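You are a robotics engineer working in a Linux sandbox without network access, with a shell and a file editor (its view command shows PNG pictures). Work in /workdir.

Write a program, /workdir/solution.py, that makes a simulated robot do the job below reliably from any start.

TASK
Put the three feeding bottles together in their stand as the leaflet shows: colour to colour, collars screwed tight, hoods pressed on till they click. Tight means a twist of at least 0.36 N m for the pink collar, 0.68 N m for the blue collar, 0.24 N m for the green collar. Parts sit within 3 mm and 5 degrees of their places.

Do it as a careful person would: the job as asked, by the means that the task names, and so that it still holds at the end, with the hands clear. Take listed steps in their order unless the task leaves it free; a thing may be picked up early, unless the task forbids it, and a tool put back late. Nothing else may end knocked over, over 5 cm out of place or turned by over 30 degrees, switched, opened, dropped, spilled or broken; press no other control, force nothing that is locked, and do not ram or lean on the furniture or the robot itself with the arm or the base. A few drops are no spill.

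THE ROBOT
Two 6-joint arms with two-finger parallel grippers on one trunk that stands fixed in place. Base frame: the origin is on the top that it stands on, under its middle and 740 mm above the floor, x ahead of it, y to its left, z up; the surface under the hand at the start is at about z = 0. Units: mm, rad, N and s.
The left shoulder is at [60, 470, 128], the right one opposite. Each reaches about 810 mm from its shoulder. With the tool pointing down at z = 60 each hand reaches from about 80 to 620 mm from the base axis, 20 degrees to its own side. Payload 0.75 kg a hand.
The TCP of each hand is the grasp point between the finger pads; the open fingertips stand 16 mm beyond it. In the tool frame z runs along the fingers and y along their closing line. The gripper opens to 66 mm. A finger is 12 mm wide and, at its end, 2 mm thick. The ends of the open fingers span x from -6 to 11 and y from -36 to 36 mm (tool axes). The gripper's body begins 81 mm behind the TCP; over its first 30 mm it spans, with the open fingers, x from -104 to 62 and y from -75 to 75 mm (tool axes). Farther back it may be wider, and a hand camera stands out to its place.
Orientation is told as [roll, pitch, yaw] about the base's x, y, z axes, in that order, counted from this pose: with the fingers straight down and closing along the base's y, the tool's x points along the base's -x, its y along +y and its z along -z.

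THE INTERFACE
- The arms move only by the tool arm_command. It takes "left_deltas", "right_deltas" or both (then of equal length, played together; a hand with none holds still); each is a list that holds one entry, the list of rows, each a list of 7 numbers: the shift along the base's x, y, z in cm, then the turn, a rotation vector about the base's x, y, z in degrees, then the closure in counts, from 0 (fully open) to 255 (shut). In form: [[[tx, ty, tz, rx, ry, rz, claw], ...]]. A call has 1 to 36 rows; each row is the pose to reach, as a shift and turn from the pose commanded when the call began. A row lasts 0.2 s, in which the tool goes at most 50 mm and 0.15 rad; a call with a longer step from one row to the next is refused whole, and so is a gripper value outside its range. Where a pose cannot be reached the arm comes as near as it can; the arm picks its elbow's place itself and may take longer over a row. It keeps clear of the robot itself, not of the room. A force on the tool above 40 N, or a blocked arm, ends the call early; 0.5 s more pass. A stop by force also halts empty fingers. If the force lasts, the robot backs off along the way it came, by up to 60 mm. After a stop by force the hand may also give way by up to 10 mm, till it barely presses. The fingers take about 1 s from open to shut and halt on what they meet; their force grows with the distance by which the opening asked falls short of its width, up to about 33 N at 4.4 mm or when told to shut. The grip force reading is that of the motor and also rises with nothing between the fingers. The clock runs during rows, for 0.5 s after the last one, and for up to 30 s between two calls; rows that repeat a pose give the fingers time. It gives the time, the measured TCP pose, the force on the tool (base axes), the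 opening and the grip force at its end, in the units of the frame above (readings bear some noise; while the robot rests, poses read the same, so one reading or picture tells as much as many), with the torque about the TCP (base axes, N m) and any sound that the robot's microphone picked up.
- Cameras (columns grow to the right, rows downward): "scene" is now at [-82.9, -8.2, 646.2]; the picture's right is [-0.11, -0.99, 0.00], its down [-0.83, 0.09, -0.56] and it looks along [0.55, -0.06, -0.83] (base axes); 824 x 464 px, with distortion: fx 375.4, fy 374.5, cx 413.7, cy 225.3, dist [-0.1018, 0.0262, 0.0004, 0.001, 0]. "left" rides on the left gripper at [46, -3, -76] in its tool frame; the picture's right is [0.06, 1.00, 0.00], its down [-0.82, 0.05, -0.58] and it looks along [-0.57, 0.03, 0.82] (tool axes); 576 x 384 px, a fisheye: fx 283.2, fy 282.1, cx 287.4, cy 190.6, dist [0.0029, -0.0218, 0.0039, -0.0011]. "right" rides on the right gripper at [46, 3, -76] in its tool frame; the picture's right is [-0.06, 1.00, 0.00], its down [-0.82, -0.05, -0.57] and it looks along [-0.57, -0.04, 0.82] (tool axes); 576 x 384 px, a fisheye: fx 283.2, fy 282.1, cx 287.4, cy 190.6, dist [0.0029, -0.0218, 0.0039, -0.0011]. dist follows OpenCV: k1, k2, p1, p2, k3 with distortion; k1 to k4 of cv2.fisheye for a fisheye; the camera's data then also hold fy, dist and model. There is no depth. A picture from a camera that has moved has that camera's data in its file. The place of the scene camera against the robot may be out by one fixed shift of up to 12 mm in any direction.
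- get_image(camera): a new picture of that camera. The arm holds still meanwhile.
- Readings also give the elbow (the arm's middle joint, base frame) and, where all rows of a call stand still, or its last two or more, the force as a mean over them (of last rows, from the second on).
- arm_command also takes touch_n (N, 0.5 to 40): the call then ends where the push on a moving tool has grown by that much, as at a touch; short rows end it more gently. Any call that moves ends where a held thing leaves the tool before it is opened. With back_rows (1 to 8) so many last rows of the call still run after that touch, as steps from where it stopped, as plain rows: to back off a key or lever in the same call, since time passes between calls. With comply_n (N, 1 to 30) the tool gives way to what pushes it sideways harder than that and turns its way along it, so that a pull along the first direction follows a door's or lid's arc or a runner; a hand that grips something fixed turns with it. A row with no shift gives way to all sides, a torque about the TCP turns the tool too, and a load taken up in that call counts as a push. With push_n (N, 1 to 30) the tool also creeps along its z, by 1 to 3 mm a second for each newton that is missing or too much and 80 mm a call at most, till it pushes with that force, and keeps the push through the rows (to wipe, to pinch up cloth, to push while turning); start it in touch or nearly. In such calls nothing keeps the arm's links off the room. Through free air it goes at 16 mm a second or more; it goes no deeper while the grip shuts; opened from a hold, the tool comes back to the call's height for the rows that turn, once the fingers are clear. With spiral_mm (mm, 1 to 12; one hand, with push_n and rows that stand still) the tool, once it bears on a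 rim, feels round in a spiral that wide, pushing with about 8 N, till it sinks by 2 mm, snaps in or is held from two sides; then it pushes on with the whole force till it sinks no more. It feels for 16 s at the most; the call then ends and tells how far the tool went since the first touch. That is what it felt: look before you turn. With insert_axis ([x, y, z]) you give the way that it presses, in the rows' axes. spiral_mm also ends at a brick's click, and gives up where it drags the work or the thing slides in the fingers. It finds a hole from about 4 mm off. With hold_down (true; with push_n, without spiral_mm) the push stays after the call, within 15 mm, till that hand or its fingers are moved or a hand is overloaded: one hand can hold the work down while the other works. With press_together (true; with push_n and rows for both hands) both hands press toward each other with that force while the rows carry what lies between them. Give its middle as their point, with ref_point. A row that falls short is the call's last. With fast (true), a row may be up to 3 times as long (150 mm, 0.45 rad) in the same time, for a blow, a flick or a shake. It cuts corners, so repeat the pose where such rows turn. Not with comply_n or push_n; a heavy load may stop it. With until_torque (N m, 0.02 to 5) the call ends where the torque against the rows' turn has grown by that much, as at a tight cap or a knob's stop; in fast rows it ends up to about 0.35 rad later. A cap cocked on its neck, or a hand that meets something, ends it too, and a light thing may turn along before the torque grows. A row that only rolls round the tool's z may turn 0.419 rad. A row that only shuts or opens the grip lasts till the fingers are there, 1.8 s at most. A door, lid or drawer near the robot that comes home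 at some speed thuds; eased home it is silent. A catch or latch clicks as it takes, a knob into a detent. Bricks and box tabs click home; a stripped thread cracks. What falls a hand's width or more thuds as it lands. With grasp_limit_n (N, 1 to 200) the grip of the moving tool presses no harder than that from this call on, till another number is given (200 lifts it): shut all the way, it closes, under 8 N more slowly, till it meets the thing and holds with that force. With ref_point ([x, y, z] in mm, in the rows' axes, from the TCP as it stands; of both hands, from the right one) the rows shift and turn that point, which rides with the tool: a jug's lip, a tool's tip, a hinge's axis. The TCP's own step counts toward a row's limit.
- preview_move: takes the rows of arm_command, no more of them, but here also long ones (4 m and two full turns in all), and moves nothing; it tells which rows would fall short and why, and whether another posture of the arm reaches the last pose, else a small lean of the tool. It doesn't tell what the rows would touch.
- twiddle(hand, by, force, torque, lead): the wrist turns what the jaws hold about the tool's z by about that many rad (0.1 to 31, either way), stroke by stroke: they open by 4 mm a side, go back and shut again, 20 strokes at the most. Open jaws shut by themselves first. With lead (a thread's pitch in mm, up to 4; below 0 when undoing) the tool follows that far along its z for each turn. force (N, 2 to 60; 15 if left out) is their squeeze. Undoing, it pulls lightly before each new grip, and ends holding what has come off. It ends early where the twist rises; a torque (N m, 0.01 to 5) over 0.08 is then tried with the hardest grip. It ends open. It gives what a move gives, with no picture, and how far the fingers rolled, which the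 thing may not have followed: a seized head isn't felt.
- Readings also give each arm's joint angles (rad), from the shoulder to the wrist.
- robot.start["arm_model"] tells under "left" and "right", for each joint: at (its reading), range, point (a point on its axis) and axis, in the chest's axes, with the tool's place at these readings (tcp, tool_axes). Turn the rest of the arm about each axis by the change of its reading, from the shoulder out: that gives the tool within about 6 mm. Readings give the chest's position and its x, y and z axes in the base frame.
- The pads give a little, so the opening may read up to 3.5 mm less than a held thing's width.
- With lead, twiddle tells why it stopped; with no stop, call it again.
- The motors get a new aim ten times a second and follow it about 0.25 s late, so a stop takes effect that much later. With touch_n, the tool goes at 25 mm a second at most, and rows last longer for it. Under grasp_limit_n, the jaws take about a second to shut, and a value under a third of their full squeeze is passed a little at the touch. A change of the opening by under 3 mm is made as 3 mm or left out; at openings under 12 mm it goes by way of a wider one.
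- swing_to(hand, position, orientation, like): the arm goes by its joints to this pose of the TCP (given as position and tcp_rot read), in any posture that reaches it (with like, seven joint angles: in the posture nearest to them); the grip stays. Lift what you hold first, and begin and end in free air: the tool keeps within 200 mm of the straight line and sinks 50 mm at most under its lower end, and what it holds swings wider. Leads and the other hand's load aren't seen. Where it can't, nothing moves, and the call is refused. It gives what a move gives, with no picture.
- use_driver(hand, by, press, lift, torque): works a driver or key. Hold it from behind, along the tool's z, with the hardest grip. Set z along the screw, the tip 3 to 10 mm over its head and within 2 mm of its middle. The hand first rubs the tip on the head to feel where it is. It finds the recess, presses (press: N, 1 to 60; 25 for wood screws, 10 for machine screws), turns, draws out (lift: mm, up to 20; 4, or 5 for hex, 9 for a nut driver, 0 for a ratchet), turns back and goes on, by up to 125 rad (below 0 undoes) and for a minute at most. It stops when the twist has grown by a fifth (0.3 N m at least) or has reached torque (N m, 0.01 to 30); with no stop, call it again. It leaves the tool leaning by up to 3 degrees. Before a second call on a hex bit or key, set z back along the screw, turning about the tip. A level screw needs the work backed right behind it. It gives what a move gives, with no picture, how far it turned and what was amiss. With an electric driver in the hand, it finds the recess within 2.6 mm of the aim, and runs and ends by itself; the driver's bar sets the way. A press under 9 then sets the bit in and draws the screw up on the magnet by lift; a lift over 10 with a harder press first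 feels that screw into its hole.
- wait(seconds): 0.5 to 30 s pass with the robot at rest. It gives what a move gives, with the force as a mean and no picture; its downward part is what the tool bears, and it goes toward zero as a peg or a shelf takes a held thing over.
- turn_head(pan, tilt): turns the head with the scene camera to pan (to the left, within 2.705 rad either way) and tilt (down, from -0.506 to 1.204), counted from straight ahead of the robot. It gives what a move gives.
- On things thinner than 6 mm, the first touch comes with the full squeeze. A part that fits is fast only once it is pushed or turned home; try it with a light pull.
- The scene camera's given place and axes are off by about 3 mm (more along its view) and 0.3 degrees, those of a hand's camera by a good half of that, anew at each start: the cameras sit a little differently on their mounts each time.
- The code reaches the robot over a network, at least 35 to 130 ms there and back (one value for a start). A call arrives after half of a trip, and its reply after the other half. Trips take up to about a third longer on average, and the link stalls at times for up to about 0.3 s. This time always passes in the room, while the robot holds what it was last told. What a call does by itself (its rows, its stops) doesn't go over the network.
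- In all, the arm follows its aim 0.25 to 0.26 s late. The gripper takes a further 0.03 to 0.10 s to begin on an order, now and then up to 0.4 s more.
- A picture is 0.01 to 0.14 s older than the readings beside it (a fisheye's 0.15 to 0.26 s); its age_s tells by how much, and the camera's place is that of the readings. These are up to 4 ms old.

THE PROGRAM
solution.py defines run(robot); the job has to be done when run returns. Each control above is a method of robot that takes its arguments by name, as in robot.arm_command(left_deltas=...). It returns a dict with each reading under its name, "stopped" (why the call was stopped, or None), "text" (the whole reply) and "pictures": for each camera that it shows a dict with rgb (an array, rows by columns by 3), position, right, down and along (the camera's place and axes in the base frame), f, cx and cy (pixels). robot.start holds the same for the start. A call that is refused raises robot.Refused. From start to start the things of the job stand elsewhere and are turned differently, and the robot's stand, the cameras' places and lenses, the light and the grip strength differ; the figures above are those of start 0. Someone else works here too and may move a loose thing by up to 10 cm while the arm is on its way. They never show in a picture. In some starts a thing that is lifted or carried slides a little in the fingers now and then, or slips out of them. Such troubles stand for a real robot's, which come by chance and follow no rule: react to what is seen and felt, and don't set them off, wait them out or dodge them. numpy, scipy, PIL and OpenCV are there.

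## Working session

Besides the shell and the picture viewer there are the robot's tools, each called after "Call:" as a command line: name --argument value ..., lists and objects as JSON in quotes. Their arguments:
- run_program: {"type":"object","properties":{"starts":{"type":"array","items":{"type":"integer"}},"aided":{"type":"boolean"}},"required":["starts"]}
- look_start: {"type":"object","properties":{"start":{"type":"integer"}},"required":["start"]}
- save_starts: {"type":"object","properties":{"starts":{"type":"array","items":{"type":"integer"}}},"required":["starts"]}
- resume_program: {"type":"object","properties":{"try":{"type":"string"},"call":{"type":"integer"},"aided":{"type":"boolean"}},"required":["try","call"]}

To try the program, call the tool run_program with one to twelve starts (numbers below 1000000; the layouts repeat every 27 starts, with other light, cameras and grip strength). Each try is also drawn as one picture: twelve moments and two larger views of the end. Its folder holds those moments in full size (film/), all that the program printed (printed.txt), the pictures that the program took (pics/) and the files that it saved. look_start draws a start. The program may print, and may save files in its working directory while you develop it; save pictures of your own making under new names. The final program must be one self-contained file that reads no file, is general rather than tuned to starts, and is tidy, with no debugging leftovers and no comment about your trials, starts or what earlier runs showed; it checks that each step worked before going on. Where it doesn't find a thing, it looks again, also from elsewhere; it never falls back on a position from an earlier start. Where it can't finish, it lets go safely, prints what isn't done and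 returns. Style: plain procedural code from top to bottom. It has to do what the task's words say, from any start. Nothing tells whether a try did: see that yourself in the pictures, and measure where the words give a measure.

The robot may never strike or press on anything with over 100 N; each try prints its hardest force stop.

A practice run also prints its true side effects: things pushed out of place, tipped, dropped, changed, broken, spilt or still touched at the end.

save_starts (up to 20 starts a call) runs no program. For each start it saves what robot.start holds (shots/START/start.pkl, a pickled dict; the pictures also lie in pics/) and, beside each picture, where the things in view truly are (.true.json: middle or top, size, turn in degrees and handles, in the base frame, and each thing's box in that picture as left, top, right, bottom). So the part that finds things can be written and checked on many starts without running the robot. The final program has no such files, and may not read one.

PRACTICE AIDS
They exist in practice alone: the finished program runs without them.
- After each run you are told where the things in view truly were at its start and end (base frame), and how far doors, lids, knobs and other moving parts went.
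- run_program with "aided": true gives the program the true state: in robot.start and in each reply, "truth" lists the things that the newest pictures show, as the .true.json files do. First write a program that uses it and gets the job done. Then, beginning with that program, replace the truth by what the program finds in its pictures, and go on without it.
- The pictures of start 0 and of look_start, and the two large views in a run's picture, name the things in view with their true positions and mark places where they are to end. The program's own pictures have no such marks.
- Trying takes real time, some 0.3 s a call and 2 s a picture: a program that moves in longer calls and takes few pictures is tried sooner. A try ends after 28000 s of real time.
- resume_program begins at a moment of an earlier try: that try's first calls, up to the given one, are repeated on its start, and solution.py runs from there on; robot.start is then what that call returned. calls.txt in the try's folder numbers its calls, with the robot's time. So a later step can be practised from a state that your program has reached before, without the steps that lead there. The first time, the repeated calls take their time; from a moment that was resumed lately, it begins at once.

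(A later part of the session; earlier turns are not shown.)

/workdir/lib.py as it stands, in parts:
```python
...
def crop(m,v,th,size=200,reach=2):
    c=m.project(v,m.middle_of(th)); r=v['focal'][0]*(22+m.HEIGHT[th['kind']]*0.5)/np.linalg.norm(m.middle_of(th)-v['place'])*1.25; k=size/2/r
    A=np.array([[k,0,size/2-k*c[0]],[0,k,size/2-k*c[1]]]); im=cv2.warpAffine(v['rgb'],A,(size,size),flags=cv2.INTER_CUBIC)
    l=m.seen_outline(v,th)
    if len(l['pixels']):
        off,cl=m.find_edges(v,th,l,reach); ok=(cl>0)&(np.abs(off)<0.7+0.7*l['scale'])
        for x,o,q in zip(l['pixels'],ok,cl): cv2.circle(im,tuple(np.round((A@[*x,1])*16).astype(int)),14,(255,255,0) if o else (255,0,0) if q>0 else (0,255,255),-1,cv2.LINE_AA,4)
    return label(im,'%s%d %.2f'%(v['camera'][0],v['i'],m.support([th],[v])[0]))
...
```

```bash
cd /workdir; ls runs/028_start552/pics | grep png | sed -n 140,200p | tr '\n' ' '; python3 -c "
from PIL import Image
a=Image.open('runs/028_start552/film/02_456s.png'); print(a.size)
a.crop((250,80,410,240)).resize((960,960),Image.LANCZOS).save('v/a.png')
"; sed -n 270,300p runs/028_start552/calls.txt; cat src/p5_plan.py
```

```text
273_right.png 275_right.png 276_scene.png 277_left.png 281_right.png 282_scene.png 283_left.png 286_right.png 287_scene.png 288_left.png 291_left.png 292_scene.png 293_right.png 298_right.png 299_scene.png 300_left.png 374_left.png 375_scene.png 376_right.png 379_left.png 380_scene.png 381_right.png 388_left.png 389_scene.png 390_right.png 397_left.png 398_scene.png 399_right.png 406_left.png 407_scene.png 408_right.png 415_left.png 416_scene.png 417_right.png 424_left.png 425_scene.png 426_right.png 433_left.png 434_scene.png 435_right.png 442_left.png 443_scene.png 444_right.png 450_right.png 451_scene.png 452_left.png 495_left.png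 496_scene.png 497_right.png 501_right.png 502_scene.png 503_left.png 507_right.png 509_right.png 510_scene.png 511_left.png 520_right.png 521_scene.png 522_left.png 525_right.png 526_scene.png (640, 400)
270 330.4 s get_image
271 330.6 s get_image
272 330.7 s get_image
273 335.4 s arm_command
274 337.8 s arm_command
275 337.9 s get_image
276 338.0 s get_image
277 338.1 s get_image
278 340.7 s arm_command
279 341.7 s arm_command
280 343.4 s arm_command
281 347.0 s arm_command
282 347.1 s get_image
283 347.2 s get_image
284 347.3 s get_image
285 350.1 s arm_command
286 351.8 s arm_command
287 352.9 s arm_command
288 356.5 s arm_command
289 360.1 s arm_command
290 361.4 s arm_command
291 362.4 s arm_command
292 365.6 s arm_command
293 369.2 s arm_command
294 370.9 s arm_command
295 371.9 s arm_command
296 376.2 s arm_command
297 379.8 s arm_command
298 381.5 s arm_command
299 382.5 s arm_command
300 386.5 s arm_command


# ---------------------------------------------------------------- planning

PARTS = ("bottle", "teat", "collar", "hood")    # in the leaflet's order
GRIP_POINT = np.array([3.0, 0.0, 8.0])          # the middle of the pads, in tool axes
APPROACH = 70                                   # how far a hand comes and goes along its fingers
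GRIP_HEIGHT = {"ring": 17, "bottle": 86, "teat": 23.5, "collar": 11, "hood": 15}
OPENING = {"ring": 22, "bottle": 66, "teat": 46, "collar": 66, "hood": 66}
LIFT = {"ring": 80, "bottle": 52, "teat": 45, "collar": 62, "hood": 55}
SEAT = {"bottle": 0, "teat": 119, "collar": 117.5, "hood": 128}     # above the ring's foot
THREAD_DEPTH, THREAD_TURN = 6, 760              # mm and degrees from laid on to tight

# Cylinders (radius, from, to) that cover a thing at rest; circles of balls (spread, height, radius) in the hand.
BULK = {"ring": [(32, 0, 22), (50, -10, 0)], "bottle": [(27, 0, 104), (20.5, 104, 125)],
        "teat": [(20.2, 0, 9), (14.6, 9, 27), (6, 27, 46)], "collar": [(27.5, 0, 23)],
        "hood": [(27, 0, 36), (21, 36, 48.5)]}
LOAD = {"ring": [(28, 6, 24)], "bottle": [(13, 13, 15), (0, 42, 29), (0, 76, 29), (0, 106, 24)],
        "teat": [(10, 7, 11), (0, 32, 15)], "collar": [(14, 11.5, 14)], "hood": [(13, 13, 15), (0, 26, 26)]}
HELD = {hand: [] for hand in HANDS}     # what a hand carries: each thing, with its foot and axis in tool axes
PEDESTALS = np.array([[60, side * 470, 100, 0, 0, 1, 115, 100] for side in (1, -1)])
BAND_IN_VIEW = 12       # from this tilt of the grip on, the hand's camera shows a bottle's band
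SIDE_GRIP = 0.1         # the worth of a grip from the side on a teat, which then swings as it meets the neck
MISFIRES = []           # hand, TCP and tool axes of each grip that has come to nothing
CHANCE = np.random.default_rng(1)


def without(things, some):
    return [t for t in things if not any(t is s for s in some)]


def rings():
    """The stand's rings, from one end to the other."""
    found = sorted((t for t in THINGS if t["kind"] == "ring"), key=name_of)
    if len(found) == 3:
        middle = min(found, key=lambda t: sum(np.linalg.norm(t["foot"] - o["foot"]) for o in found))
        found = without(found, [middle])
        found.insert(1, middle)
    return found


def ring_of(colour):
    return next(ring for ring in rings() if ring["colour"] == colour)


def stack_of(colour, things=THINGS):
    """The parts that are seated over a ring, from the bottom up."""
    return sorted((t for t in things if t["ring"] == colour), key=lambda t: PARTS.index(t["kind"]))


def carried():
    return [thing for hand in HANDS for thing, _, _ in HELD[hand]]


def loose_parts():
    return without([t for t in THINGS if t["kind"] != "ring" and not t["ring"]], carried())


def seat_of(kind, ring):
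    """A part as it sits in its place over a ring."""
    return {"kind": kind, "colour": "latex" if kind == "teat" else ring["colour"],
            "foot": ring["foot"] + SEAT[kind] * UP, "axis": UP, "ring": ring["colour"]}


def filled(stand, last="collar"):
    """The stand with all parts in it up to a kind."""
    return stand + [seat_of(kind, ring) for ring in stand for kind in PARTS[:PARTS.index(last) + 1]]


def obstacles(things):
    rows = [[*(t["foot"] + t["axis"] * (low + high) / 2), *t["axis"], radius, (high - low) / 2]
            for t in things for radius, low, high in BULK[t["kind"]]]
    return np.array(rows + ROOM["cloth"]).reshape(-1, 8)


def load_balls(hand):
    rows = [[*(foot + frame_of(axis) @ [spread * np.cos(a), spread * np.sin(a), height]), radius]
            for thing, foot, axis in HELD[hand] for spread, height, radius in LOAD[thing["kind"]]
            for a in np.arange(6 if spread else 1) * np.pi / 3]
    return np.array(rows).reshape(-1, 4)


def clearance(centres, radii, things, floor_weight):
    """The least gap between each set of balls and the things and the room."""
    gaps = cylinder_distances(centres, obstacles(things))
    for box in ("leaflet", "easel"):
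        gaps = np.minimum(gaps, box_distances(centres, ROOM[box]) - 8)
    gaps[..., :-ON_LINKS] = np.minimum(gaps[..., :-ON_LINKS], cylinder_distances(centres[..., :-ON_LINKS, :], PEDESTALS))
    floor = np.minimum(centres[..., 2], box_distances(centres, ROOM["mat"]))
    return np.minimum(gaps - radii, floor_weight * (floor - radii)).min(-1)


def stations(hand, tcp, axes, lift):
    """The joints at a grip, on the way to it, and lifted from it."""
    back = APPROACH * axes[..., 2]
    places = [tcp, tcp - back / 2, tcp - back] + [tcp + share * lift * UP for share in (0.5, 1) if lift]
    return inverse(ARM[hand], np.array(places), axes)


def rate_grips(hand, tcp, axes, opening, lift, things, touched, least=2):
    """How well a hand can come to each of some poses and lift from there; 0 where it can't."""
    joints = stations(hand, tcp, axes, lift)
    room, gap = joint_room(joints).min(0) + 0.01 * (2 - least), np.full(len(tcp), 22.0)
    for station in joints:
        left = (room > 0) & (gap > least)
        if left.any():
            centres, radii = arm_balls(hand, station[left], opening)
            gap[left] = np.min([gap[left], clearance(centres, radii, without(things, touched), 3), np.min(
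                cylinder_distances(centres[:, ON_FINGERS:], obstacles(touched)) - radii[ON_FINGERS:], 1)], 0)
    return (room > 0) * (gap > least) * (12 * np.log1p(np.maximum(gap, 0) / 4) + 25 * np.clip(room, 0, 0.3))


def is_over(thing, other):
    return np.linalg.norm((middle_of(thing) - other["foot"])[:2]) < 25


def rate_at(hand, place, tcp, axes, things, least=2):
    """Rates grips on a part at this place, where the fingers may come near it and the parts under it."""
    touched = [place] + [t for t in things if t["ring"] and is_over(place, t)]
    return rate_grips(hand, tcp, axes, OPENING[place["kind"]], LIFT[place["kind"]], things, touched, least)


TILTS = np.r_[-22.5:46:7.5, 50, 54, 57.5, 61, 64, 68, 75:151:7.5]     # finest where the arms reach farthest
HEADINGS = np.arange(0, 360, 7.5)
GRIPS = tool_axes(*combinations(TILTS, HEADINGS)[::-1])     # relative to an upright part


def grip_tcp(thing, axes):
    """The TCP at a grip; a part that is awkward to get at is taken with the fingertips, a bottle by its waist."""
    height, spot = GRIP_HEIGHT[thing["kind"]], GRIP_POINT
    if thing.get("awkward"):
        height, spot = (50, spot) if thing["kind"] == "bottle" else (height, spot + [0, 0, 4])
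    return thing["foot"] + thing["axis"] * height - axes @ spot


def grip_table(hand, place, things):
    """The rating of each grip on a part, by tilt and heading against its axis."""
    axes = frame_of(place["axis"]) @ GRIPS
    tcp = grip_tcp(place, axes)
    merit = rate_at(hand, place, tcp, axes, things)
    for _, spot, turned in (misfire for misfire in MISFIRES if misfire[0] == hand):
        unlike = np.sum((axes - turned) ** 2, (1, 2)) / 0.3 + np.sum((tcp - spot) ** 2, 1) / 400
        merit *= 1 - 0.5 * np.exp(-unlike)
    return merit.reshape(len(TILTS), -1)


def best_link(thing, goal, things):
    """Merit, hand and tool axes of the best grip that takes a part from where it is to a goal."""
    best, link, goal = 0, (0, None, None), dict(goal, awkward=thing.get("awkward"))
    for hand in HANDS:
        here = grip_table(hand, thing, things)
        if here.any():
            there = grip_table(hand, goal, without(things, [thing]))
            a, b = here.max(1), (there + np.roll(there, 1, 1)).max(1) / 2       # with some leeway in the heading
            merit = a * b / (a + b + 1e-9) * (1 - np.abs(TILTS - 20) / 250)
            if thing["kind"] == "bottle" and goal["ring"]:
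                merit *= TILTS > BAND_IN_VIEW
            if thing["kind"] == "teat" and goal["ring"]:
                merit *= np.where(TILTS > 46, SIDE_GRIP, 1)
            liking = merit * np.where(TILTS > 38, 0.7, 1)
            i = liking.argmax()
            if liking[i] > best:
                best, link = liking[i], (merit[i], hand, frame_of(thing["axis"]) @ GRIPS[i * len(HEADINGS) + here[i].argmax()])
    return link


def placing_pose(hand, goal, thing, foot, axis):
    """The best TCP and tool axes that bring a part, which sits so in the hand, to a goal; None if there are none."""
    axes = frame_of(goal["axis"]) @ about(2, np.radians(np.arange(0, 360, 2.5))) @ frame_of(axis).T
    tcp = goal["foot"] - axes @ foot
    for least in (2, -1):
        merit = rate_at(hand, goal, tcp, axes, without(THINGS, [thing]), least)
        if merit.any():
            return tcp[merit.argmax()], axes[merit.argmax()]
    return None


def watching_joints(hand, seat, poses):
    """Joints with which a hand's camera shows a seat from the side, clear of the other hand's poses; or None."""
    other, target = OTHER[hand], seat["foot"] + 35 * UP
    centres, radii = arm_balls(other, np.vstack([joints_now(other)] + [stations(other, *pose, 60) for pose in poses]), 66)
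    headings, tilts, distances = combinations(ARM[hand]["sense"] * np.arange(34, 147, 14), [18, 30, 42], [220, 270, 330])
    axes = tool_axes(headings, tilts)
    tcp = target - distances[:, None] * (axes @ unit(np.array([-1, 0, 1]))) - axes @ MOUNT[hand][0]
    joints = np.vstack([joints_now(hand), inverse(ARM[hand], tcp, axes)])
    tcp, axes = forward(ARM[hand], joints)[:2]
    rays = target - tcp - axes @ MOUNT[hand][0]
    x, y, z = np.einsum("ni,nij->jn", unit(rays), axes)
    balls = arm_balls(hand, joints, 66)
    gaps = np.minimum(clearance(*balls, without(THINGS, carried()), 0.6),
                      ball_gaps(*balls, centres.reshape(-1, 3), np.tile(radii, len(centres))) - 15)
    gaps[0] += 6
    across = unit(np.cross(UP, rings()[2]["foot"] - rings()[0]["foot"]))
    merit = (unit(rays) @ across) ** 2 / np.maximum(np.linalg.norm(rays, axis=1), 240) * np.r_[1.45, np.ones(len(tilts))]
    merit *= (np.abs(np.degrees(np.arctan2(-x, z)) - 45) < 15) & (np.abs(y) < 0.45) & (gaps > 22) & (joint_room(joints) > 0.05)
    return joints[merit.argmax()] if merit.any() else None


def off_stand(points, stand):
    """Level distance from the line between the outer rings."""
    a, b = stand[0]["foot"][:2], stand[2]["foot"][:2]
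    along = np.clip((points[..., :2] - a) @ (b - a) / np.sum((b - a) ** 2), 0, 1)
    return np.linalg.norm(points[..., :2] - a - along[..., None] * (b - a), axis=-1)


def free_places(thing, stand, axes, hands, for_both=False):
    """Places on the mat where these hands, or both, can let a part wait with one of some axes; the best first."""
    spots = np.column_stack(combinations(np.arange(330, 641, 15.0), np.arange(-450, 451, 15.0), [MAT_TOP + 20]))
    others = obstacles(without(THINGS, [thing]))
    others[:, 6] += 0.15 * others[:, 7]
    room = cylinder_distances(spots, others)
    reaches = [np.linalg.norm(spots - ARM[hand]["shoulder"], axis=1) for hand in (HANDS if for_both else hands)]
    reach = np.max(reaches, 0) if for_both else np.min(reaches, 0)
    merit = (np.minimum(room, 85) + 0.5 * np.minimum(off_stand(spots, stand), 210)
             - 0.03 * np.linalg.norm(spots - thing["foot"], axis=1) - 0.08 * np.abs(spots[:, 0] - 470))
    merit *= (on_mat(spots) > 34) & (off_stand(spots, stand) > 105) & (room > 42) & (reach < 740)
    merit *= (np.linalg.norm((spots - middle_of(thing))[:, :2], axis=1) > 30) & (off_stand(spots, rings()) > 105)
    places = []
    while merit.max() > 0 and len(places) < 24:
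        spot = spots[merit.argmax()]
        merit *= np.linalg.norm(spots - spot, axis=1) > 44
        for axis in axes:
            foot = spot - axis * HEIGHT[thing["kind"]] / 2
            foot[2] = MAT_TOP - lowest_point(thing["kind"], axis)
            places.append({"kind": thing["kind"], "colour": thing["colour"], "foot": foot, "axis": axis, "ring": None})
    return places


def is_vacant(place):
    return cylinder_distances(hull_points(place), obstacles(without(THINGS, carried()))).min() > 4


def seat_merit(place, part, ring, stand):
    """How well a part can be taken from a place straight to its seat over a ring when its turn comes."""
    kind = part["kind"]
    later = filled(stand, kind) + [t for t in without(loose_parts(), [part]) if PARTS.index(t["kind"]) >= PARTS.index(kind)]
    return best_link(place, seat_of(kind, ring), later)[0]


def is_for(part, colour):
    """Whether a part goes with the bottle of a colour; a teat that hasn't been allotted goes with any."""
    return part.get("for", part["colour"]) in (colour, "latex")


def reaches_seat(place, part, stand):
    enough = 4 * (SIDE_GRIP if part["kind"] == "teat" and lean_of(place["axis"]) > 60 else 1)
    return any(seat_merit(place, part, ring, stand) > enough for ring in stand if is_for(part, ring["colour"]))


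def share_teats(stand):
    """Allots the loose teats to the bottles that lack one, so that each is easy to bring there."""
    teats = [part for part in loose_parts() if part["kind"] == "teat"]
    lacking = [ring for ring in stand if len(stack_of(ring["colour"])) < 2]
    worth = [np.log1p(seat_merit(teat, teat, ring, stand)) + 9 * is_over(teat, ring) for teat, ring in product(teats, lacking)]
    for teat in teats:
        teat["for"] = None
    for i, k in zip(*linear_sum_assignment(np.reshape(worth, (len(teats), len(lacking))), maximize=True)):
        teats[i]["for"] = lacking[k]["colour"]


def settled(place):
    """Where a part ends that is let go at a place: one that leans a little on the mat drops upright."""
    if lean_of(place["axis"]) > 20 or on_mat(place["foot"]) < 28:
        return place
    return dict(place, foot=np.append(place["foot"][:2], MAT_TOP), axis=UP)


def waiting_place(part, stand, lying=False, last_stop=True):
    """A place to which a part can be moved now, upright or on its side; from the last stop it gets to its seat."""
    hands = [hand for hand in HANDS if grip_table(hand, part, THINGS).any()]
    leaning = [unit(UP + lean * unit((part["foot"] - ARM[hand]["shoulder"]) * [1, 1, 0])) for hand in hands for lean in (0.15, 0.3)]
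    stances = [postures(part["kind"], True)[2::3]] if lying else [[UP]] + [leaning] * (part["kind"] != "bottle")
    for axes, for_both in product(stances, (False, True)) if hands else ():
        for place in free_places(part, stand, axes, hands, for_both):
            if best_link(part, place, THINGS)[0] > 3 and (not last_stop or reaches_seat(settled(place), part, stand)):
                return place
    return None


def bearing(hand, point):
    x, y, _ = point - ARM[hand]["shoulder"]
    return np.degrees(np.arctan2(y, x))


def screw_plan(ring, things):
    """How one hand holds a bottle while the other turns its collar: the turner's tilt, first heading and stroke."""
    touched = stack_of(ring["colour"], things)
    best, plan = 0, None
    for turner in HANDS:
        holder = OTHER[turner]
        tilts, headings = combinations([4, 11, 18, 25, 32], bearing(turner, ring["foot"]) + np.arange(-110, 111, 5))
        axes = tool_axes(headings, tilts)
        tcp = ring["foot"] + (SEAT["collar"] + 8) * UP - axes @ GRIP_POINT
        joints = inverse(ARM[turner], tcp, axes)
        usable = (rate_grips(turner, tcp, axes, 66, 0, things, touched) > 10) & (joints[:, 1] < 1.13) & (joints[:, 2] > 0.6)
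        if not usable.any():
            continue
        turning = arm_balls(turner, joints[usable], 66)
        leans, ways, heights = combinations([58, 67, 76, 85], bearing(holder, ring["foot"]) + np.arange(-60, 61, 6), [46, 58, 70, 82])
        hold_axes = tool_axes(ways, leans)
        hold_tcp = ring["foot"] + heights[:, None] * UP - hold_axes @ GRIP_POINT
        merit = rate_grips(holder, hold_tcp, hold_axes, 66, 0, things, touched)
        for i in np.argsort(-merit * (1 + 0.3 * np.sin(np.arange(len(merit)) ** 2)))[:min(20, np.sum(merit > 0))]:
            free = usable.copy()
            holding = arm_balls(holder, inverse(ARM[holder], hold_tcp[i], hold_axes[i]), 54)
            free[usable] = ball_gaps(*turning, *holding) > (10 if leans[i] > 70 else 22)
            runs = free.reshape(5, -1).astype(int)
            for k in range(1, runs.shape[1]):
                runs[:, k] *= runs[:, k - 1] + 1
            strokes = 5 * (runs.ravel() - 1)
            worth = (strokes >= 20) * (np.minimum(strokes, 110) + 0.01 * strokes - 0.6 * tilts + 2.5 * merit[i])
            j = worth.argmax()
            if worth[j] > best:
                stroke = min(strokes[j], 110)
                best, plan = worth[j], {"turner": turner, "tilt": tilts[j], "stroke": stroke,
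                                        "first": headings[j] - (strokes[j] - stroke) / 2,
                                        "hold_axes": hold_axes[i], "hold_height": heights[i], "hold_merit": merit[i]}
    return plan


def fit_for_work(stand, demand):
    """Whether both hands have room to work on all three bottles in a stand that stands so."""
    for ring in sorted(stand, key=lambda r: -r["foot"][0]):
        plan = screw_plan(ring, filled(stand))
        if not plan or plan["stroke"] < 55 * demand or plan["hold_merit"] < 15 * demand:
            return False
        tables = [grip_table(hand, seat_of("collar", ring), filled(stand)) for hand in HANDS]
        if min(np.sum(table.max(1) > 10) for table in tables) < 3 * demand:
            return False
    return True


def in_the_way(part, stand):
    """Whether a part lies where the stand is to go, or couldn't be brought to its seat there."""
    return (stand[1] is not rings()[1] and off_stand(hull_points(part), stand).min() < 60) or not reaches_seat(part, part, stand)


def stand_places():
    """Places for the stand, lengthwise between the arms, each with a guess at the trouble it brings."""
    parts = np.array([[t["foot"] + t["axis"] * HEIGHT[t["kind"]] * share for share in (0.2, 0.8)] for t in loose_parts()])
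    found = []
    for x, y, yaw in product((450, 462, 478, 500), (-110, -85, -60, -35, 35, 60, 85, 110), range(-30, 31, 10)):
        feet = np.array([x, y, PLATE_TOP]) + np.outer([-85, 0, 85], about(2, np.radians(yaw))[:, 0])
        if on_mat(feet).min() > 14 and box_distances(feet, ROOM["leaflet"]).min() > 58:
            stand = [dict(ring, foot=foot) for ring, foot in zip(rings(), feet)]
            crowding = np.sum(np.clip((120 - off_stand(parts.reshape(-1, 2, 3), stand).min(1)) / 35, 0, 1))
            awkward = (x - 450) / 50 + abs(abs(feet[2, 1]) - 48) / 30 + abs(yaw) / 50
            found.append((crowding + awkward + max(27 - on_mat(feet).min(), 0) / 8, stand))
    return sorted(found, key=lambda f: f[0])


def best_stand_place(demand):
    """The stand as it had best stand: fit for work, within reach, and with the fewest parts to move first."""
    least, best, weighed = 99, None, 0
    for guess, stand in stand_places():
        if weighed >= 8 and least < 3 or weighed >= 20 or least < 0.3 * guess:
            break
        if fit_for_work(stand, demand):
            weighed += 1
            for goal in (stand, [dict(ring, foot=other["foot"]) for ring, other in zip(stand, stand[::-1])]):
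                trouble = 0.3 * guess + (0 if stand_link(goal)[0] > 5 else 7)
                for part in loose_parts():
                    if trouble < least and in_the_way(part, goal):
                        trouble += 1 if trouble + 1 >= least or waiting_place(part, goal) else 4
                if trouble < least:
                    least, best = trouble, goal
    return best


def stand_link(goal):
    """Merit, hand and the two poses for carrying the stand to a goal by the wall of its middle ring."""
    stand = rings()
    headings, tilts, sides = combinations(np.arange(0, 360, 10), [-15, 0, 10, 20, 30], [-30, 30])
    axes = tool_axes(headings, tilts)
    tcp = grip_tcp(stand[1], axes) + sides[:, None] * axes[..., 1]
    yaws = [np.arctan2(*(s[2]["foot"] - s[0]["foot"])[1::-1]) for s in (stand, goal)]
    rotation = about(2, yaws[1] - yaws[0])
    end = goal[1]["foot"] + (tcp - stand[1]["foot"]) @ rotation.T, rotation @ axes
    staying = [t for t in loose_parts() if off_stand(hull_points(t), goal).min() >= 60]
    best = 0, None, None, None
    for hand in HANDS:
        a = rate_grips(hand, tcp, axes, OPENING["ring"], LIFT["ring"], staying + stand, [stand[1]])
        b = rate_grips(hand, *end, OPENING["ring"], LIFT["ring"], staying + goal, [goal[1]])
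        merit = a * b / (a + b + 1e-9) * (1 - np.abs(tilts - 10) / 100)
        i = merit.argmax()
        if merit[i] > best[0]:
            best = merit[i], hand, (tcp[i], axes[i]), (end[0][i], end[1][i])
    return best


def travel_gaps(hand, joints):
    """The room around an arm on its way, with what it carries."""
    balls = arm_balls(hand, joints, opening_now(hand) if HELD[hand] else 66, load_balls(hand))
    other = arm_balls(OTHER[hand], joints_now(OTHER[hand]), 66)
    return np.minimum(clearance(*balls, without(THINGS, carried()), 0.6), ball_gaps(*balls, *other) - 8)


def route(hand, goal):
    """Corners of a free way from the arm's joints to others; None if none is found."""
    arm, ends = ARM[hand], np.array([joints_now(hand), goal])
    tcp, axes = forward(arm, ends)[:2]
    inward = unit((arm["shoulder"] - tcp) * [1, 1, 0])
    nodes = [inverse(arm, tcp + rise * UP + pull * inward - back * axes[..., 2], axes)
             for rise, pull, back in product((0, 40, 100, 180), (0, 60, 150), (0, 60))][1:]
    nodes.append(ends[0] + CHANCE.random((40, 6)) * (ends[1] - ends[0]) + CHANCE.normal([0, -0.35, 0, 0, 0, 0], 0.2, (40, 6)))
    nodes = np.vstack([ends, np.clip(np.vstack(nodes), JOINT_LOW, JOINT_HIGH)])
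    gaps = travel_gaps(hand, nodes)
    places, turned = forward(arm, nodes)[:2]
    swings = np.arccos(np.clip((np.einsum("aij,bij->ab", turned, turned) - 1) / 2, -1, 1))
    cost = (np.hypot(np.linalg.norm(places - places[:, None], axis=2) / 42, swings / 0.13)
            + np.abs(nodes - nodes[:, None]).max(2) + 1 + np.maximum(30 - gaps, 0) / 10)
    cost[:, gaps < min(gaps[:2].min(), 14)] = np.inf
    free = set()
    for _ in range(400):
        before = dijkstra(cost, indices=0, return_predecessors=True)[1]
        if before[1] < 0:
            break
        way = [1]
        while way[0] != 0:
            way.insert(0, before[way[0]])
        for a, b in zip(way, way[1:]):
            if (a, b) not in free:
                joints = np.linspace(nodes[a], nodes[b], int(4 * cost[a, b]))
                away = np.linalg.norm(forward(arm, joints)[0][:, None] - tcp, axis=2)
                if np.any(travel_gaps(hand, joints) < np.minimum((gaps[:2] - 2 + 0.12 * away).min(1), 16)):
                    cost[a, b] = np.inf
                    break
                free.add((a, b))
        else:
            return nodes[way]
    return None
```

View /workdir/v/a.png

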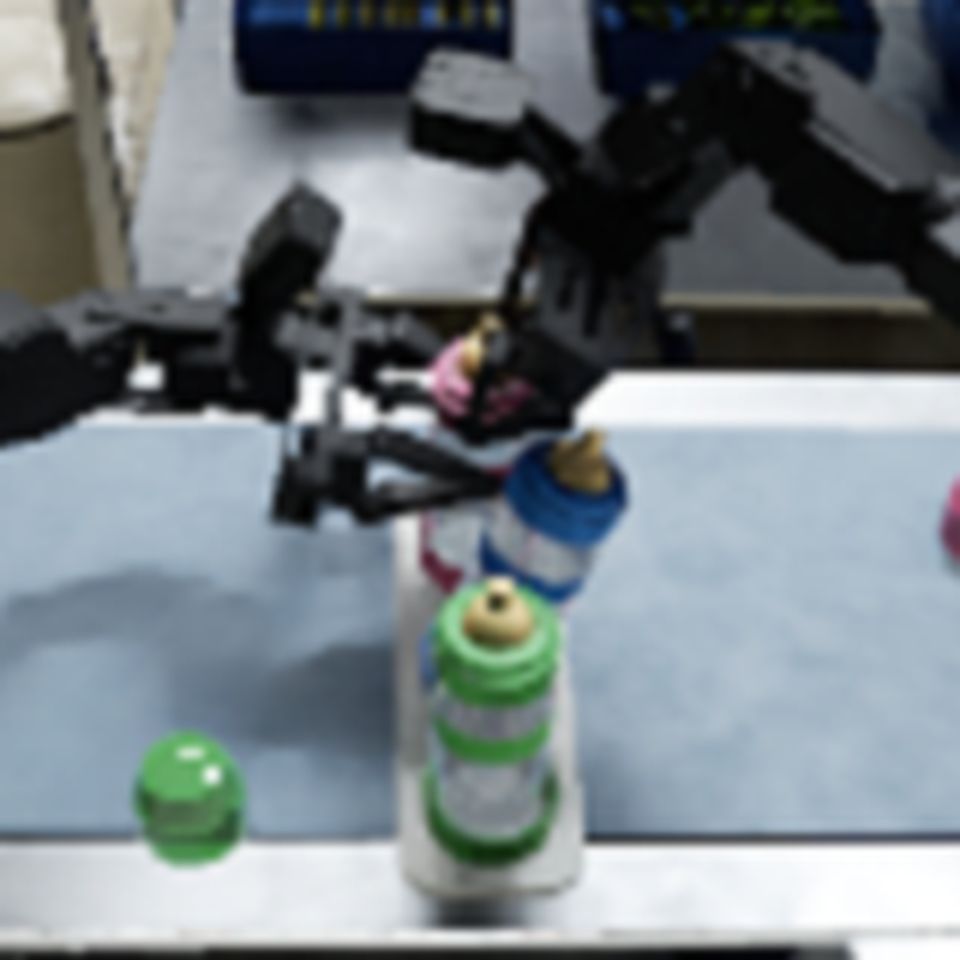

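```bash
cd /workdir; python3 -c "
from PIL import Image
p='runs/028_start552/pics/'
ims=[Image.open(p+n+'.png').convert('RGB') for n in ['298_right','300_left','374_left','376_right']]
sc=[Image.open(p+n+'.png').convert('RGB').crop((310,60,530,280)).resize((576,576),Image.LANCZOS).crop((0,60,576,444)) for n in ['299_scene','375_scene']]
W=Image.new('RGB',(576*3,384*2))
for i,a in enumerate([ims[0],ims[1],sc[0],ims[3],ims[2],sc[1]]): W.paste(a,((i%3)*576,(i//3)*384))
W.save('v/a.png')
"; cat src/p7_job.py; cat src/p2_motion.py
```

```text
# ---------------------------------------------------------------- the job

TIME_ALLOWED = 1800     # s
NOT_FOUND = []          # what was still missing after the last look around


def look_around(robot):
    """Looks for what is missing, with the head and then from place after place with the hands."""
    for hand in HANDS:
        park(robot, hand)
    views = [take_view(robot, camera) for camera in ("scene",) + HANDS]
    seek(views)
    for i, hand in product((4, 7, 2, 5, 1, 0, 3, 6), HANDS):
        pose = mirrored(hand, SURVEY[i])
        if missing() and travel_gaps(hand, inverse(ARM[hand], *pose)) > 15:
            travel(robot, hand, *pose)
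            views = views[:1] + views[-2:] + [take_view(robot, hand)]
            seek(views[::-1])
    NOT_FOUND[:] = missing()


def put_back(robot, hand):
    """Sets down what a hand holds, where it came from or at another free place; or notes that it has slipped out."""
    held = [thing for thing, _, _ in HELD[hand]]
    part, kind = held[0], held[0]["kind"]
    set_grip(robot, hand, 255, SQUEEZE[kind])
    if opening_now(hand) < 0.4 * WIDTH[kind]:
        HELD[hand] = []
        part.pop("squash", None)
        forget(*held)
        READING.update(robot.wait(seconds=2))
        return
    if travel_gaps(hand, joints_now(hand)) < 5:
        lift(robot, hand, LIFT[kind] - 10)
    if kind == "ring":
        travel(robot, hand, part["from"][0] + LIFT[kind] * UP, part["from"][1])
        return set_stand_down(robot, hand, *part["from"])
    if "placing" in part:
        MISFIRES.append(part.pop("placing"))
        part["returned"] = True
    track_held(hand)
    check_hold(hand, take_view(robot, hand))
    lying = postures(kind, True)[2::3]
    for axes in ([UP], [unit(UP + 0.16 * axis) for axis in lying], lying):
        for place in [part["from"]] + free_places(part, rings(), axes, [hand]):
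            if is_vacant(place) and placing_pose(hand, place, *HELD[hand][0]):
                return put_down(robot, hand, place)


def recover(robot, hand):
    """Frees a hand after a setback; what can't be put back is let down as far as there is room."""
    for _ in range(3):
        if HELD[hand]:
            attempt(robot, put_back, hand)
    if HELD[hand]:
        tcp, axes = pose_now(hand)
        path = line_to(hand, tcp * [1, 1, 0], axes, 2)
        free = np.cumprod(travel_gaps(hand, path) > 0).sum()
        drive(robot, {hand: with_lead(hand, paced(hand, path[:max(free, 2)], 8))})
        forget(*[thing for thing, _, _ in HELD[hand]])
    if CLAW[hand] > 0 or travel_gaps(hand, joints_now(hand)) < 5:
        let_go(robot, hand, min(opening_now(hand) + 20, 66))


def attempt(robot, step, *arguments):
    """Carries out a step; whether it went without a setback."""
    try:
        step(robot, *arguments)
        return True
    except Exception as setback:
        print("Setback:", setback)
        return False


def persist(robot, step, *arguments):
    """Carries out a step once all things have been looked for, and tries again after setbacks."""
    for _ in range(7):
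        if READING["clock"] > TIME_ALLOWED:
            return
        searched = missing() == NOT_FOUND or attempt(robot, look_around)
        if searched and (len(rings()) < 3 or attempt(robot, step, *arguments)):
            return
        for hand in sorted(HANDS, key=lambda h: -pose_now(h)[0][2]):
            attempt(robot, recover, hand)


def grips_on(part, things):
    return sum(np.count_nonzero(grip_table(hand, part, things)) for hand in HANDS)


def allow_for(part):
    """Notes whether a part can be had only by an awkward grip; failing that too, the hand may brush the cloth."""
    fixed = without(THINGS, loose_parts())
    part["awkward"] = not grips_on(dict(part, awkward=False), fixed)
    if not grips_on(part, fixed) and "brushed" not in ROOM and cylinder_distances(middle_of(part), obstacles([])) < 90:
        ROOM.update(brushed=True, cloth=[[*row[:6], 0.75 * row[6], row[7]] for row in ROOM["cloth"]])
        allow_for(part)


def move_aside(robot, part, stand):
    """Moves a part, or else a neighbour that hems it in, to a place where it can wait; whether it could."""
    allow_for(part)
    if not grips_on(part, without(THINGS, loose_parts())):
        return False
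    nearest = sorted(without(loose_parts(), [part]), key=lambda t: np.linalg.norm(middle_of(t) - middle_of(part)))[:3]
    hemming = [(t,) for t in nearest if grips_on(part, without(THINGS, [t])) > 1.5 * grips_on(part, THINGS)]
    nearer = [(part, False, False)] * (not part.get("moves"))
    for thing, *manner in [(part,)] + hemming + nearer + [(part, True)] + [(t,) for t in nearest[:2]]:
        place = waiting_place(thing, stand, *manner) if thing.get("moves", 0) < 3 else None
        if place:
            thing["moves"] = thing.get("moves", 0) + 1
            transfer(robot, thing, place)
            return True
    return False


def set_up_stand(robot):
    """Puts the empty stand where both hands can work on all three bottles, and clears its surroundings."""
    if any(thing["ring"] for thing in THINGS):
        return
    fit = fit_for_work(rings(), 0.6 if rings()[0].get("carried") else 1)
    goal = None if fit else best_stand_place(1) or best_stand_place(0.6)
    share_teats(goal or rings())
    if goal:
        for part in loose_parts():
            if in_the_way(part, goal):
                move_aside(robot, part, goal)
        if any(off_stand(hull_points(part), goal).min() < 55 for part in loose_parts()):
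            raise Setback("the stand's new place isn't clear")
        carry_stand(robot, goal)
        if not fit_for_work(rings(), 0.6):
            raise Setback("the stand doesn't stand well")
    for part in loose_parts():
        if in_the_way(part, rings()):
            move_aside(robot, part, rings())


def seat_part(robot, kind, colour):
    """Puts the part of a kind into its seat over the ring of a colour, if it is that part's turn there."""
    stack = stack_of(colour)
    if len(stack) != PARTS.index(kind) or (kind == "hood" and not stack[2].get("tight")):
        return
    for _ in range(4):
        if kind == "teat":
            share_teats(rings())
        seat = seat_of(kind, ring_of(colour))
        part = next((t for t in loose_parts() if t["kind"] == kind and is_for(t, colour)), None)
        if not part:
            return
        merit = best_link(part, seat, THINGS)[0]
        enough = 4 if part.get("returned") else 1.6
        if merit > enough or (merit > 0 and (part.get("moves", 0) > 1 or not waiting_place(part, rings()))):
            return transfer(robot, part, seat)
        if not move_aside(robot, part, rings()):
            return


def tighten(robot, colour):
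    """Screws a collar tight, after moving aside any part that would be in the hands' way."""
    stack, ring = stack_of(colour), ring_of(colour)
    if len(stack) != 3 or stack[2].get("tight"):
        return
    plan, unhindered = screw_plan(ring, THINGS), screw_plan(ring, without(THINGS, loose_parts()))
    if unhindered and (not plan or plan["hold_merit"] < 0.5 * unhindered["hold_merit"]):
        wrist = ring["foot"] - 120 * unhindered["hold_axes"][:, 2]
        if move_aside(robot, min(loose_parts(), key=lambda t: np.linalg.norm(middle_of(t) - wrist)), rings()):
            plan = screw_plan(ring, THINGS)
    if not plan:
        raise Setback(f"no room to screw the {colour} collar")
    screw_collar(robot, ring, plan)


def click_hood(robot, colour):
    stack = stack_of(colour)
    if len(stack) == 4 and not stack[3].get("clicked") and stack[3].get("presses", 0) < 3:
        press_hood(robot, stack[3])


def inspect(robot):
    """Looks whether all that has been put together is still in its place."""
    for hand in HANDS:
        park(robot, hand)
    views = look(robot, "left")
    for colour in COLOURS:
        check_stack(colour, views)


def left_to_do():
    undone = []
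    for colour in COLOURS:
        stack = stack_of(colour)
        undone += [f"the {kind} of the {colour} bottle isn't in place" for kind in PARTS[len(stack):]]
        undone += [f"the {name_of(t)} isn't {state}" for t in stack
                   for kind, state in (("collar", "tight"), ("hood", "clicked")) if t["kind"] == kind and not t.get(state)]
    return undone


def assemble(robot):
    """Goes through the leaflet's steps, and once more for whatever is then still undone."""
    persist(robot, set_up_stand)
    for _ in range(2):
        for kind, _, colour in product(PARTS[:3], range(2), COLOURS):
            persist(robot, seat_part, kind, colour)
        for colour in COLOURS:
            persist(robot, tighten, colour)
        for _, colour in product(range(2), COLOURS):
            persist(robot, seat_part, "hood", colour)
            persist(robot, click_hood, colour)
        persist(robot, inspect)
        if not left_to_do():
            break
        if missing():
            NOT_FOUND.clear()
    for hand in HANDS * 2:
        attempt(robot, park, hand)


def run(robot):
    if attempt(robot, survey):
        assemble(robot)
    for undone in left_to_do():
        print("Not done:", undone)


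# ---------------------------------------------------------------- moving the arms

STIFFNESS = np.array([43, 265, 227, 10.5, 37, 10.4]) * 1000     # N mm per rad
OUT_OF_REACH = "out of reach"
READING = {}    # the newest readings
COMMAND = {}    # per hand: the joints last commanded
CLAW = {}       # per hand: the closure last commanded
SLIDING = {}    # per hand: the way each joint last moved
TRIM = {}       # per hand: the fine correction in force
ADRIFT = set()  # the hands whose command is known only roughly, since a stop
SOUNDS = []     # what the microphone has picked up


class Setback(Exception):
    """A step didn't work; the job goes on from what is seen then."""


def unless_stopped(reason):
    if reason:
        raise Setback(reason)


def read_pose(hand):
    axes = Rotation.from_euler("xyz", READING[hand + "_tcp_rot"]).as_matrix() @ FINGERS_DOWN
    return np.array(READING[hand + "_position"], float), axes


def joints_at(hand, tcp, axes):
    """The joint readings, sharpened by a pose read with them."""
    q = np.delete(np.array(READING[hand + "_joint angles"], float), 2)
    p, r = forward(AS_READ[hand], q)[:2]
    weight = np.array([0.01, 0.01, 0.01, 1, 1, 1])
    j = jacobian(AS_READ[hand], q) * weight[:, None]
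    miss = np.concatenate([tcp - p, turn_vector(axes @ r.T)]) * weight
    return q + np.linalg.solve(j.T @ j + np.eye(6), j.T @ miss)


def joints_now(hand):
    return joints_at(hand, *read_pose(hand))


def pose_now(hand):
    return forward(ARM[hand], joints_now(hand))[:2]


def opening_now(hand):
    return READING[hand + "_width"]


def claw_for(opening):
    return float(np.clip((66 - opening) / 0.26, 0, 255))


def joint_lag(hand, joints):
    """By how much the soft joints sag, and half the band within which friction holds them."""
    tcp, _, _, wrist = forward(AS_READ[hand], joints)
    reach = np.linalg.norm(((tcp + wrist) / 2 - AS_READ[hand]["shoulder"])[..., :2], axis=-1)
    load = ((reach - 100) / 520)[..., None]
    sag = np.array([0, -0.002, -0.0097, 0, -0.0016, 0]) + load * [0, -0.022, 0, 0, 0, 0]
    return sag, np.array([0.0054, 0, 0.008, 0.0036, 0.0024, 0.0063]) + load * [0, 0.0145, 0, 0, 0, 0]


def with_lead(hand, path, force=None):
    """Joint commands under which the arm follows a path, and presses with a force if given."""
    sag, band = joint_lag(hand, path)
    commands, last = path + sag + TRIM[hand], joints_now(hand)
    for i, q in enumerate(path):
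        moves = np.abs(q - last) > 0.0015
        SLIDING[hand] = np.where(moves, np.sign(q - last), SLIDING[hand])
        last = np.where(moves, q, last)
        commands[i] += SLIDING[hand] * band[i]
        if force is not None:
            commands[i] += np.broadcast_to(force, (len(path), 3))[i] @ jacobian(ARM[hand], q)[:3] / STIFFNESS
    return commands


def step_sizes(hand, path, shift, swing):
    """The steps of a joint path, in units of the given shift (mm) or swing (rad) of the tool."""
    tcp, axes = forward(AS_READ[hand], path)[:2]
    cosine = (np.sum(axes[1:] * axes[:-1], (1, 2)) - 1) / 2
    return np.max([np.linalg.norm(np.diff(tcp, axis=0), axis=1) / shift,
                   np.arccos(np.clip(cosine, -1, 1)) / swing,
                   np.abs(np.diff(path, axis=0)).max(1) / (1.6 * swing)], 0)


def resample(rows, places):
    return np.stack([np.interp(places, np.arange(len(rows)), c) for c in rows.T], 1)


def paced(hand, corners, shift=42, swing=0.13):
    """Rows along a joint path, at most this shift and swing apart and gentle at both ends."""
    fine = resample(np.array(corners), np.linspace(0, len(corners) - 1, 12 * len(corners) - 11))
    gone = np.concatenate([[0], np.cumsum(step_sizes(hand, fine, shift, swing) + 1e-9)])
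    n = int(gone[-1] + 2.3)
    pace = np.minimum(1, np.minimum(0.5 * np.arange(1, n + 1), 0.36 * np.arange(n, 0, -1)))
    return resample(fine, np.interp(np.cumsum(pace) / pace.sum() * gone[-1], gone, np.arange(len(fine))))


def lose_command(hand):
    """Notes that an arm has been told to stay where it is, which it does by a command that makes up for its sag."""
    joints = joints_now(hand)
    COMMAND[hand] = joints + joint_lag(hand, joints)[0]
    ADRIFT.add(hand)


def drive(robot, commands, rest=1, claws=None, **options):
    """Plays joint commands on one hand or both; gives the reason if they ended early."""
    n = max(len(c) for c in commands.values()) + rest
    paths = {h: resample(np.vstack([COMMAND[h], c]), np.arange(n + 1)) for h, c in commands.items()}
    places = np.arange(n + 1.0)
    for _ in range(3):
        sizes = np.max([step_sizes(h, resample(p, places), 47, 0.142) for h, p in paths.items()], 0)
        places = np.hstack([0] + [np.linspace(a, b, int(size) + 2)[1:] for a, b, size in zip(places, places[1:], sizes)])
    for chunk in np.array_split(places[1:], (len(places) + 34) // 36):
        rows = {}
        for hand, path in paths.items():
            tcp, axes = forward(AS_READ[hand], np.vstack([COMMAND[hand], resample(path, chunk)]))[:2]
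            claw = [CLAW[hand] if claws is None else claws[min(int(np.ceil(c)), len(claws)) - 1] for c in chunk]
            rows[hand + "_deltas"] = [np.column_stack([
                (tcp[1:] - tcp[0]) / 10, np.degrees(turn_vector(axes[1:] @ axes[0].T)), claw]).tolist()]
        reply = robot.arm_command(**rows, **options)
        READING.update(reply)
        SOUNDS.append(str(reply.get("heard") or ""))
        for hand, path in paths.items():
            COMMAND[hand], CLAW[hand] = resample(path, chunk[-1:])[0], rows[hand + "_deltas"][0][-1][6]
        if reply["stopped"] or OUT_OF_REACH in reply["text"]:
            for hand in HANDS if reply["stopped"] else paths:
                lose_command(hand)
            return reply["stopped"] or OUT_OF_REACH
    return None


def command_anew(robot, hand, joints):
    """Sends an arm to nearby joints by an absolute command, on which later shifts can build."""
    command = with_lead(hand, joints[None])[0]
    tcp, axes = forward(AS_READ[hand], command)[:2]
    angles = Rotation.from_matrix(axes @ FINGERS_DOWN).as_euler("xyz")
    with suppress(robot.Refused):
        READING.update(robot.swing_to(hand=hand, position=tcp.tolist(), orientation=angles.tolist(),
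                                      like=list(READING[hand + "_joint angles"])))
        COMMAND[hand] = command
        ADRIFT.discard(hand)


def line_to(hand, tcp, axes, step=8):
    """The joints along a straight line from the hand's pose to the given one."""
    p, r = pose_now(hand)
    swing = turn_vector(axes @ r.T)
    n = int(max(np.linalg.norm(tcp - p) / step, np.linalg.norm(swing) / 0.05)) + 1
    t = np.arange(n + 1)[:, None] / n
    return inverse(ARM[hand], p + t * (tcp - p), Rotation.from_rotvec(t * swing).as_matrix() @ r)


def glide(robot, hand, tcp, axes, step=16, rest=1):
    """Moves the hand straight to a pose."""
    return drive(robot, {hand: with_lead(hand, paced(hand, line_to(hand, tcp, axes), step))}, rest)


def nudge(robot, hand, change, rows=1):
    """Turns some joints a little from the command in force, and leaves the others as they are."""
    change = change * (np.abs(change) > 0.001)
    way = np.where(change != 0, np.sign(change), SLIDING[hand])
    start = COMMAND[hand] + 0.85 * (way - SLIDING[hand]) * joint_lag(hand, joints_now(hand))[1]
    SLIDING[hand] = way
    return drive(robot, {hand: np.linspace(start, start + change, rows + 1)[1:]})


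def point_now(hand, point):
    tcp, axes = pose_now(hand)
    return tcp + axes @ point


def point_slopes(hand, joints, point):
    """How a point that rides with the tool shifts, and the tool turns, with each joint."""
    j = jacobian(ARM[hand], joints)
    return np.vstack([j[:3] + np.cross(j[3:].T, forward(ARM[hand], joints)[1] @ point).T, j[3:]])


def settle(robot, hand, point, target, within, tries, height_within=2.5):
    """Brings a point that rides with the tool to a target, mainly by the light wrist joints; gives the miss."""
    for attempt in range(tries + 1):
        miss = target - point_now(hand, point)
        if attempt == tries or (np.linalg.norm(miss[:2]) < within and abs(miss[2]) < height_within):
            return miss
        freedom = np.array([0.5 if np.linalg.norm(miss[:2]) > 3 else 0, 0, 0.6, 1, 1, 0])
        j = point_slopes(hand, joints_now(hand), point)[:3] * freedom
        change = freedom * (j.T @ np.linalg.solve(j @ j.T + 400 * np.eye(3), np.clip(miss, -8, 8)))
        TRIM[hand] = TRIM[hand] + change
        reason = nudge(robot, hand, change)
        if reason != OUT_OF_REACH:
            unless_stopped(reason)


def ease(robot, hand, point, target, axes):
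    """A short, slow move of a point that rides with the tool, without the shoulder, whose friction is the worst."""
    start = joints = joints_now(hand)
    weights = np.array([1, 1, 1, 50, 50, 50])
    for _ in range(5):
        tcp, turned = forward(ARM[hand], joints)[:2]
        miss = weights * np.concatenate([target - tcp - turned @ point, turn_vector(axes @ turned.T)])
        j = weights[:, None] * point_slopes(hand, joints, point) * [1, 0, 1, 1, 1, 1]
        joints = joints + np.linalg.solve(j.T @ j + 100 * np.eye(6), j.T @ miss)
    unless_stopped(nudge(robot, hand, joints - start, int(step_sizes(hand, np.array([start, joints]), 4, 0.08)[0]) + 1))


def set_grip(robot, hand, claw, limit=200):
    CLAW[hand] = claw
    return drive(robot, {hand: COMMAND[hand][None]}, grasp_limit_n=limit)


def wake(robot):
    """Gives both arms a known command, a little above where they are."""
    for hand in HANDS:
        CLAW[hand], SLIDING[hand], TRIM[hand] = 0, np.zeros(6), np.zeros(6)
        lose_command(hand)
        command_anew(robot, hand, inverse(AS_READ[hand], read_pose(hand)[0] + 5 * UP, FINGERS_DOWN))
```

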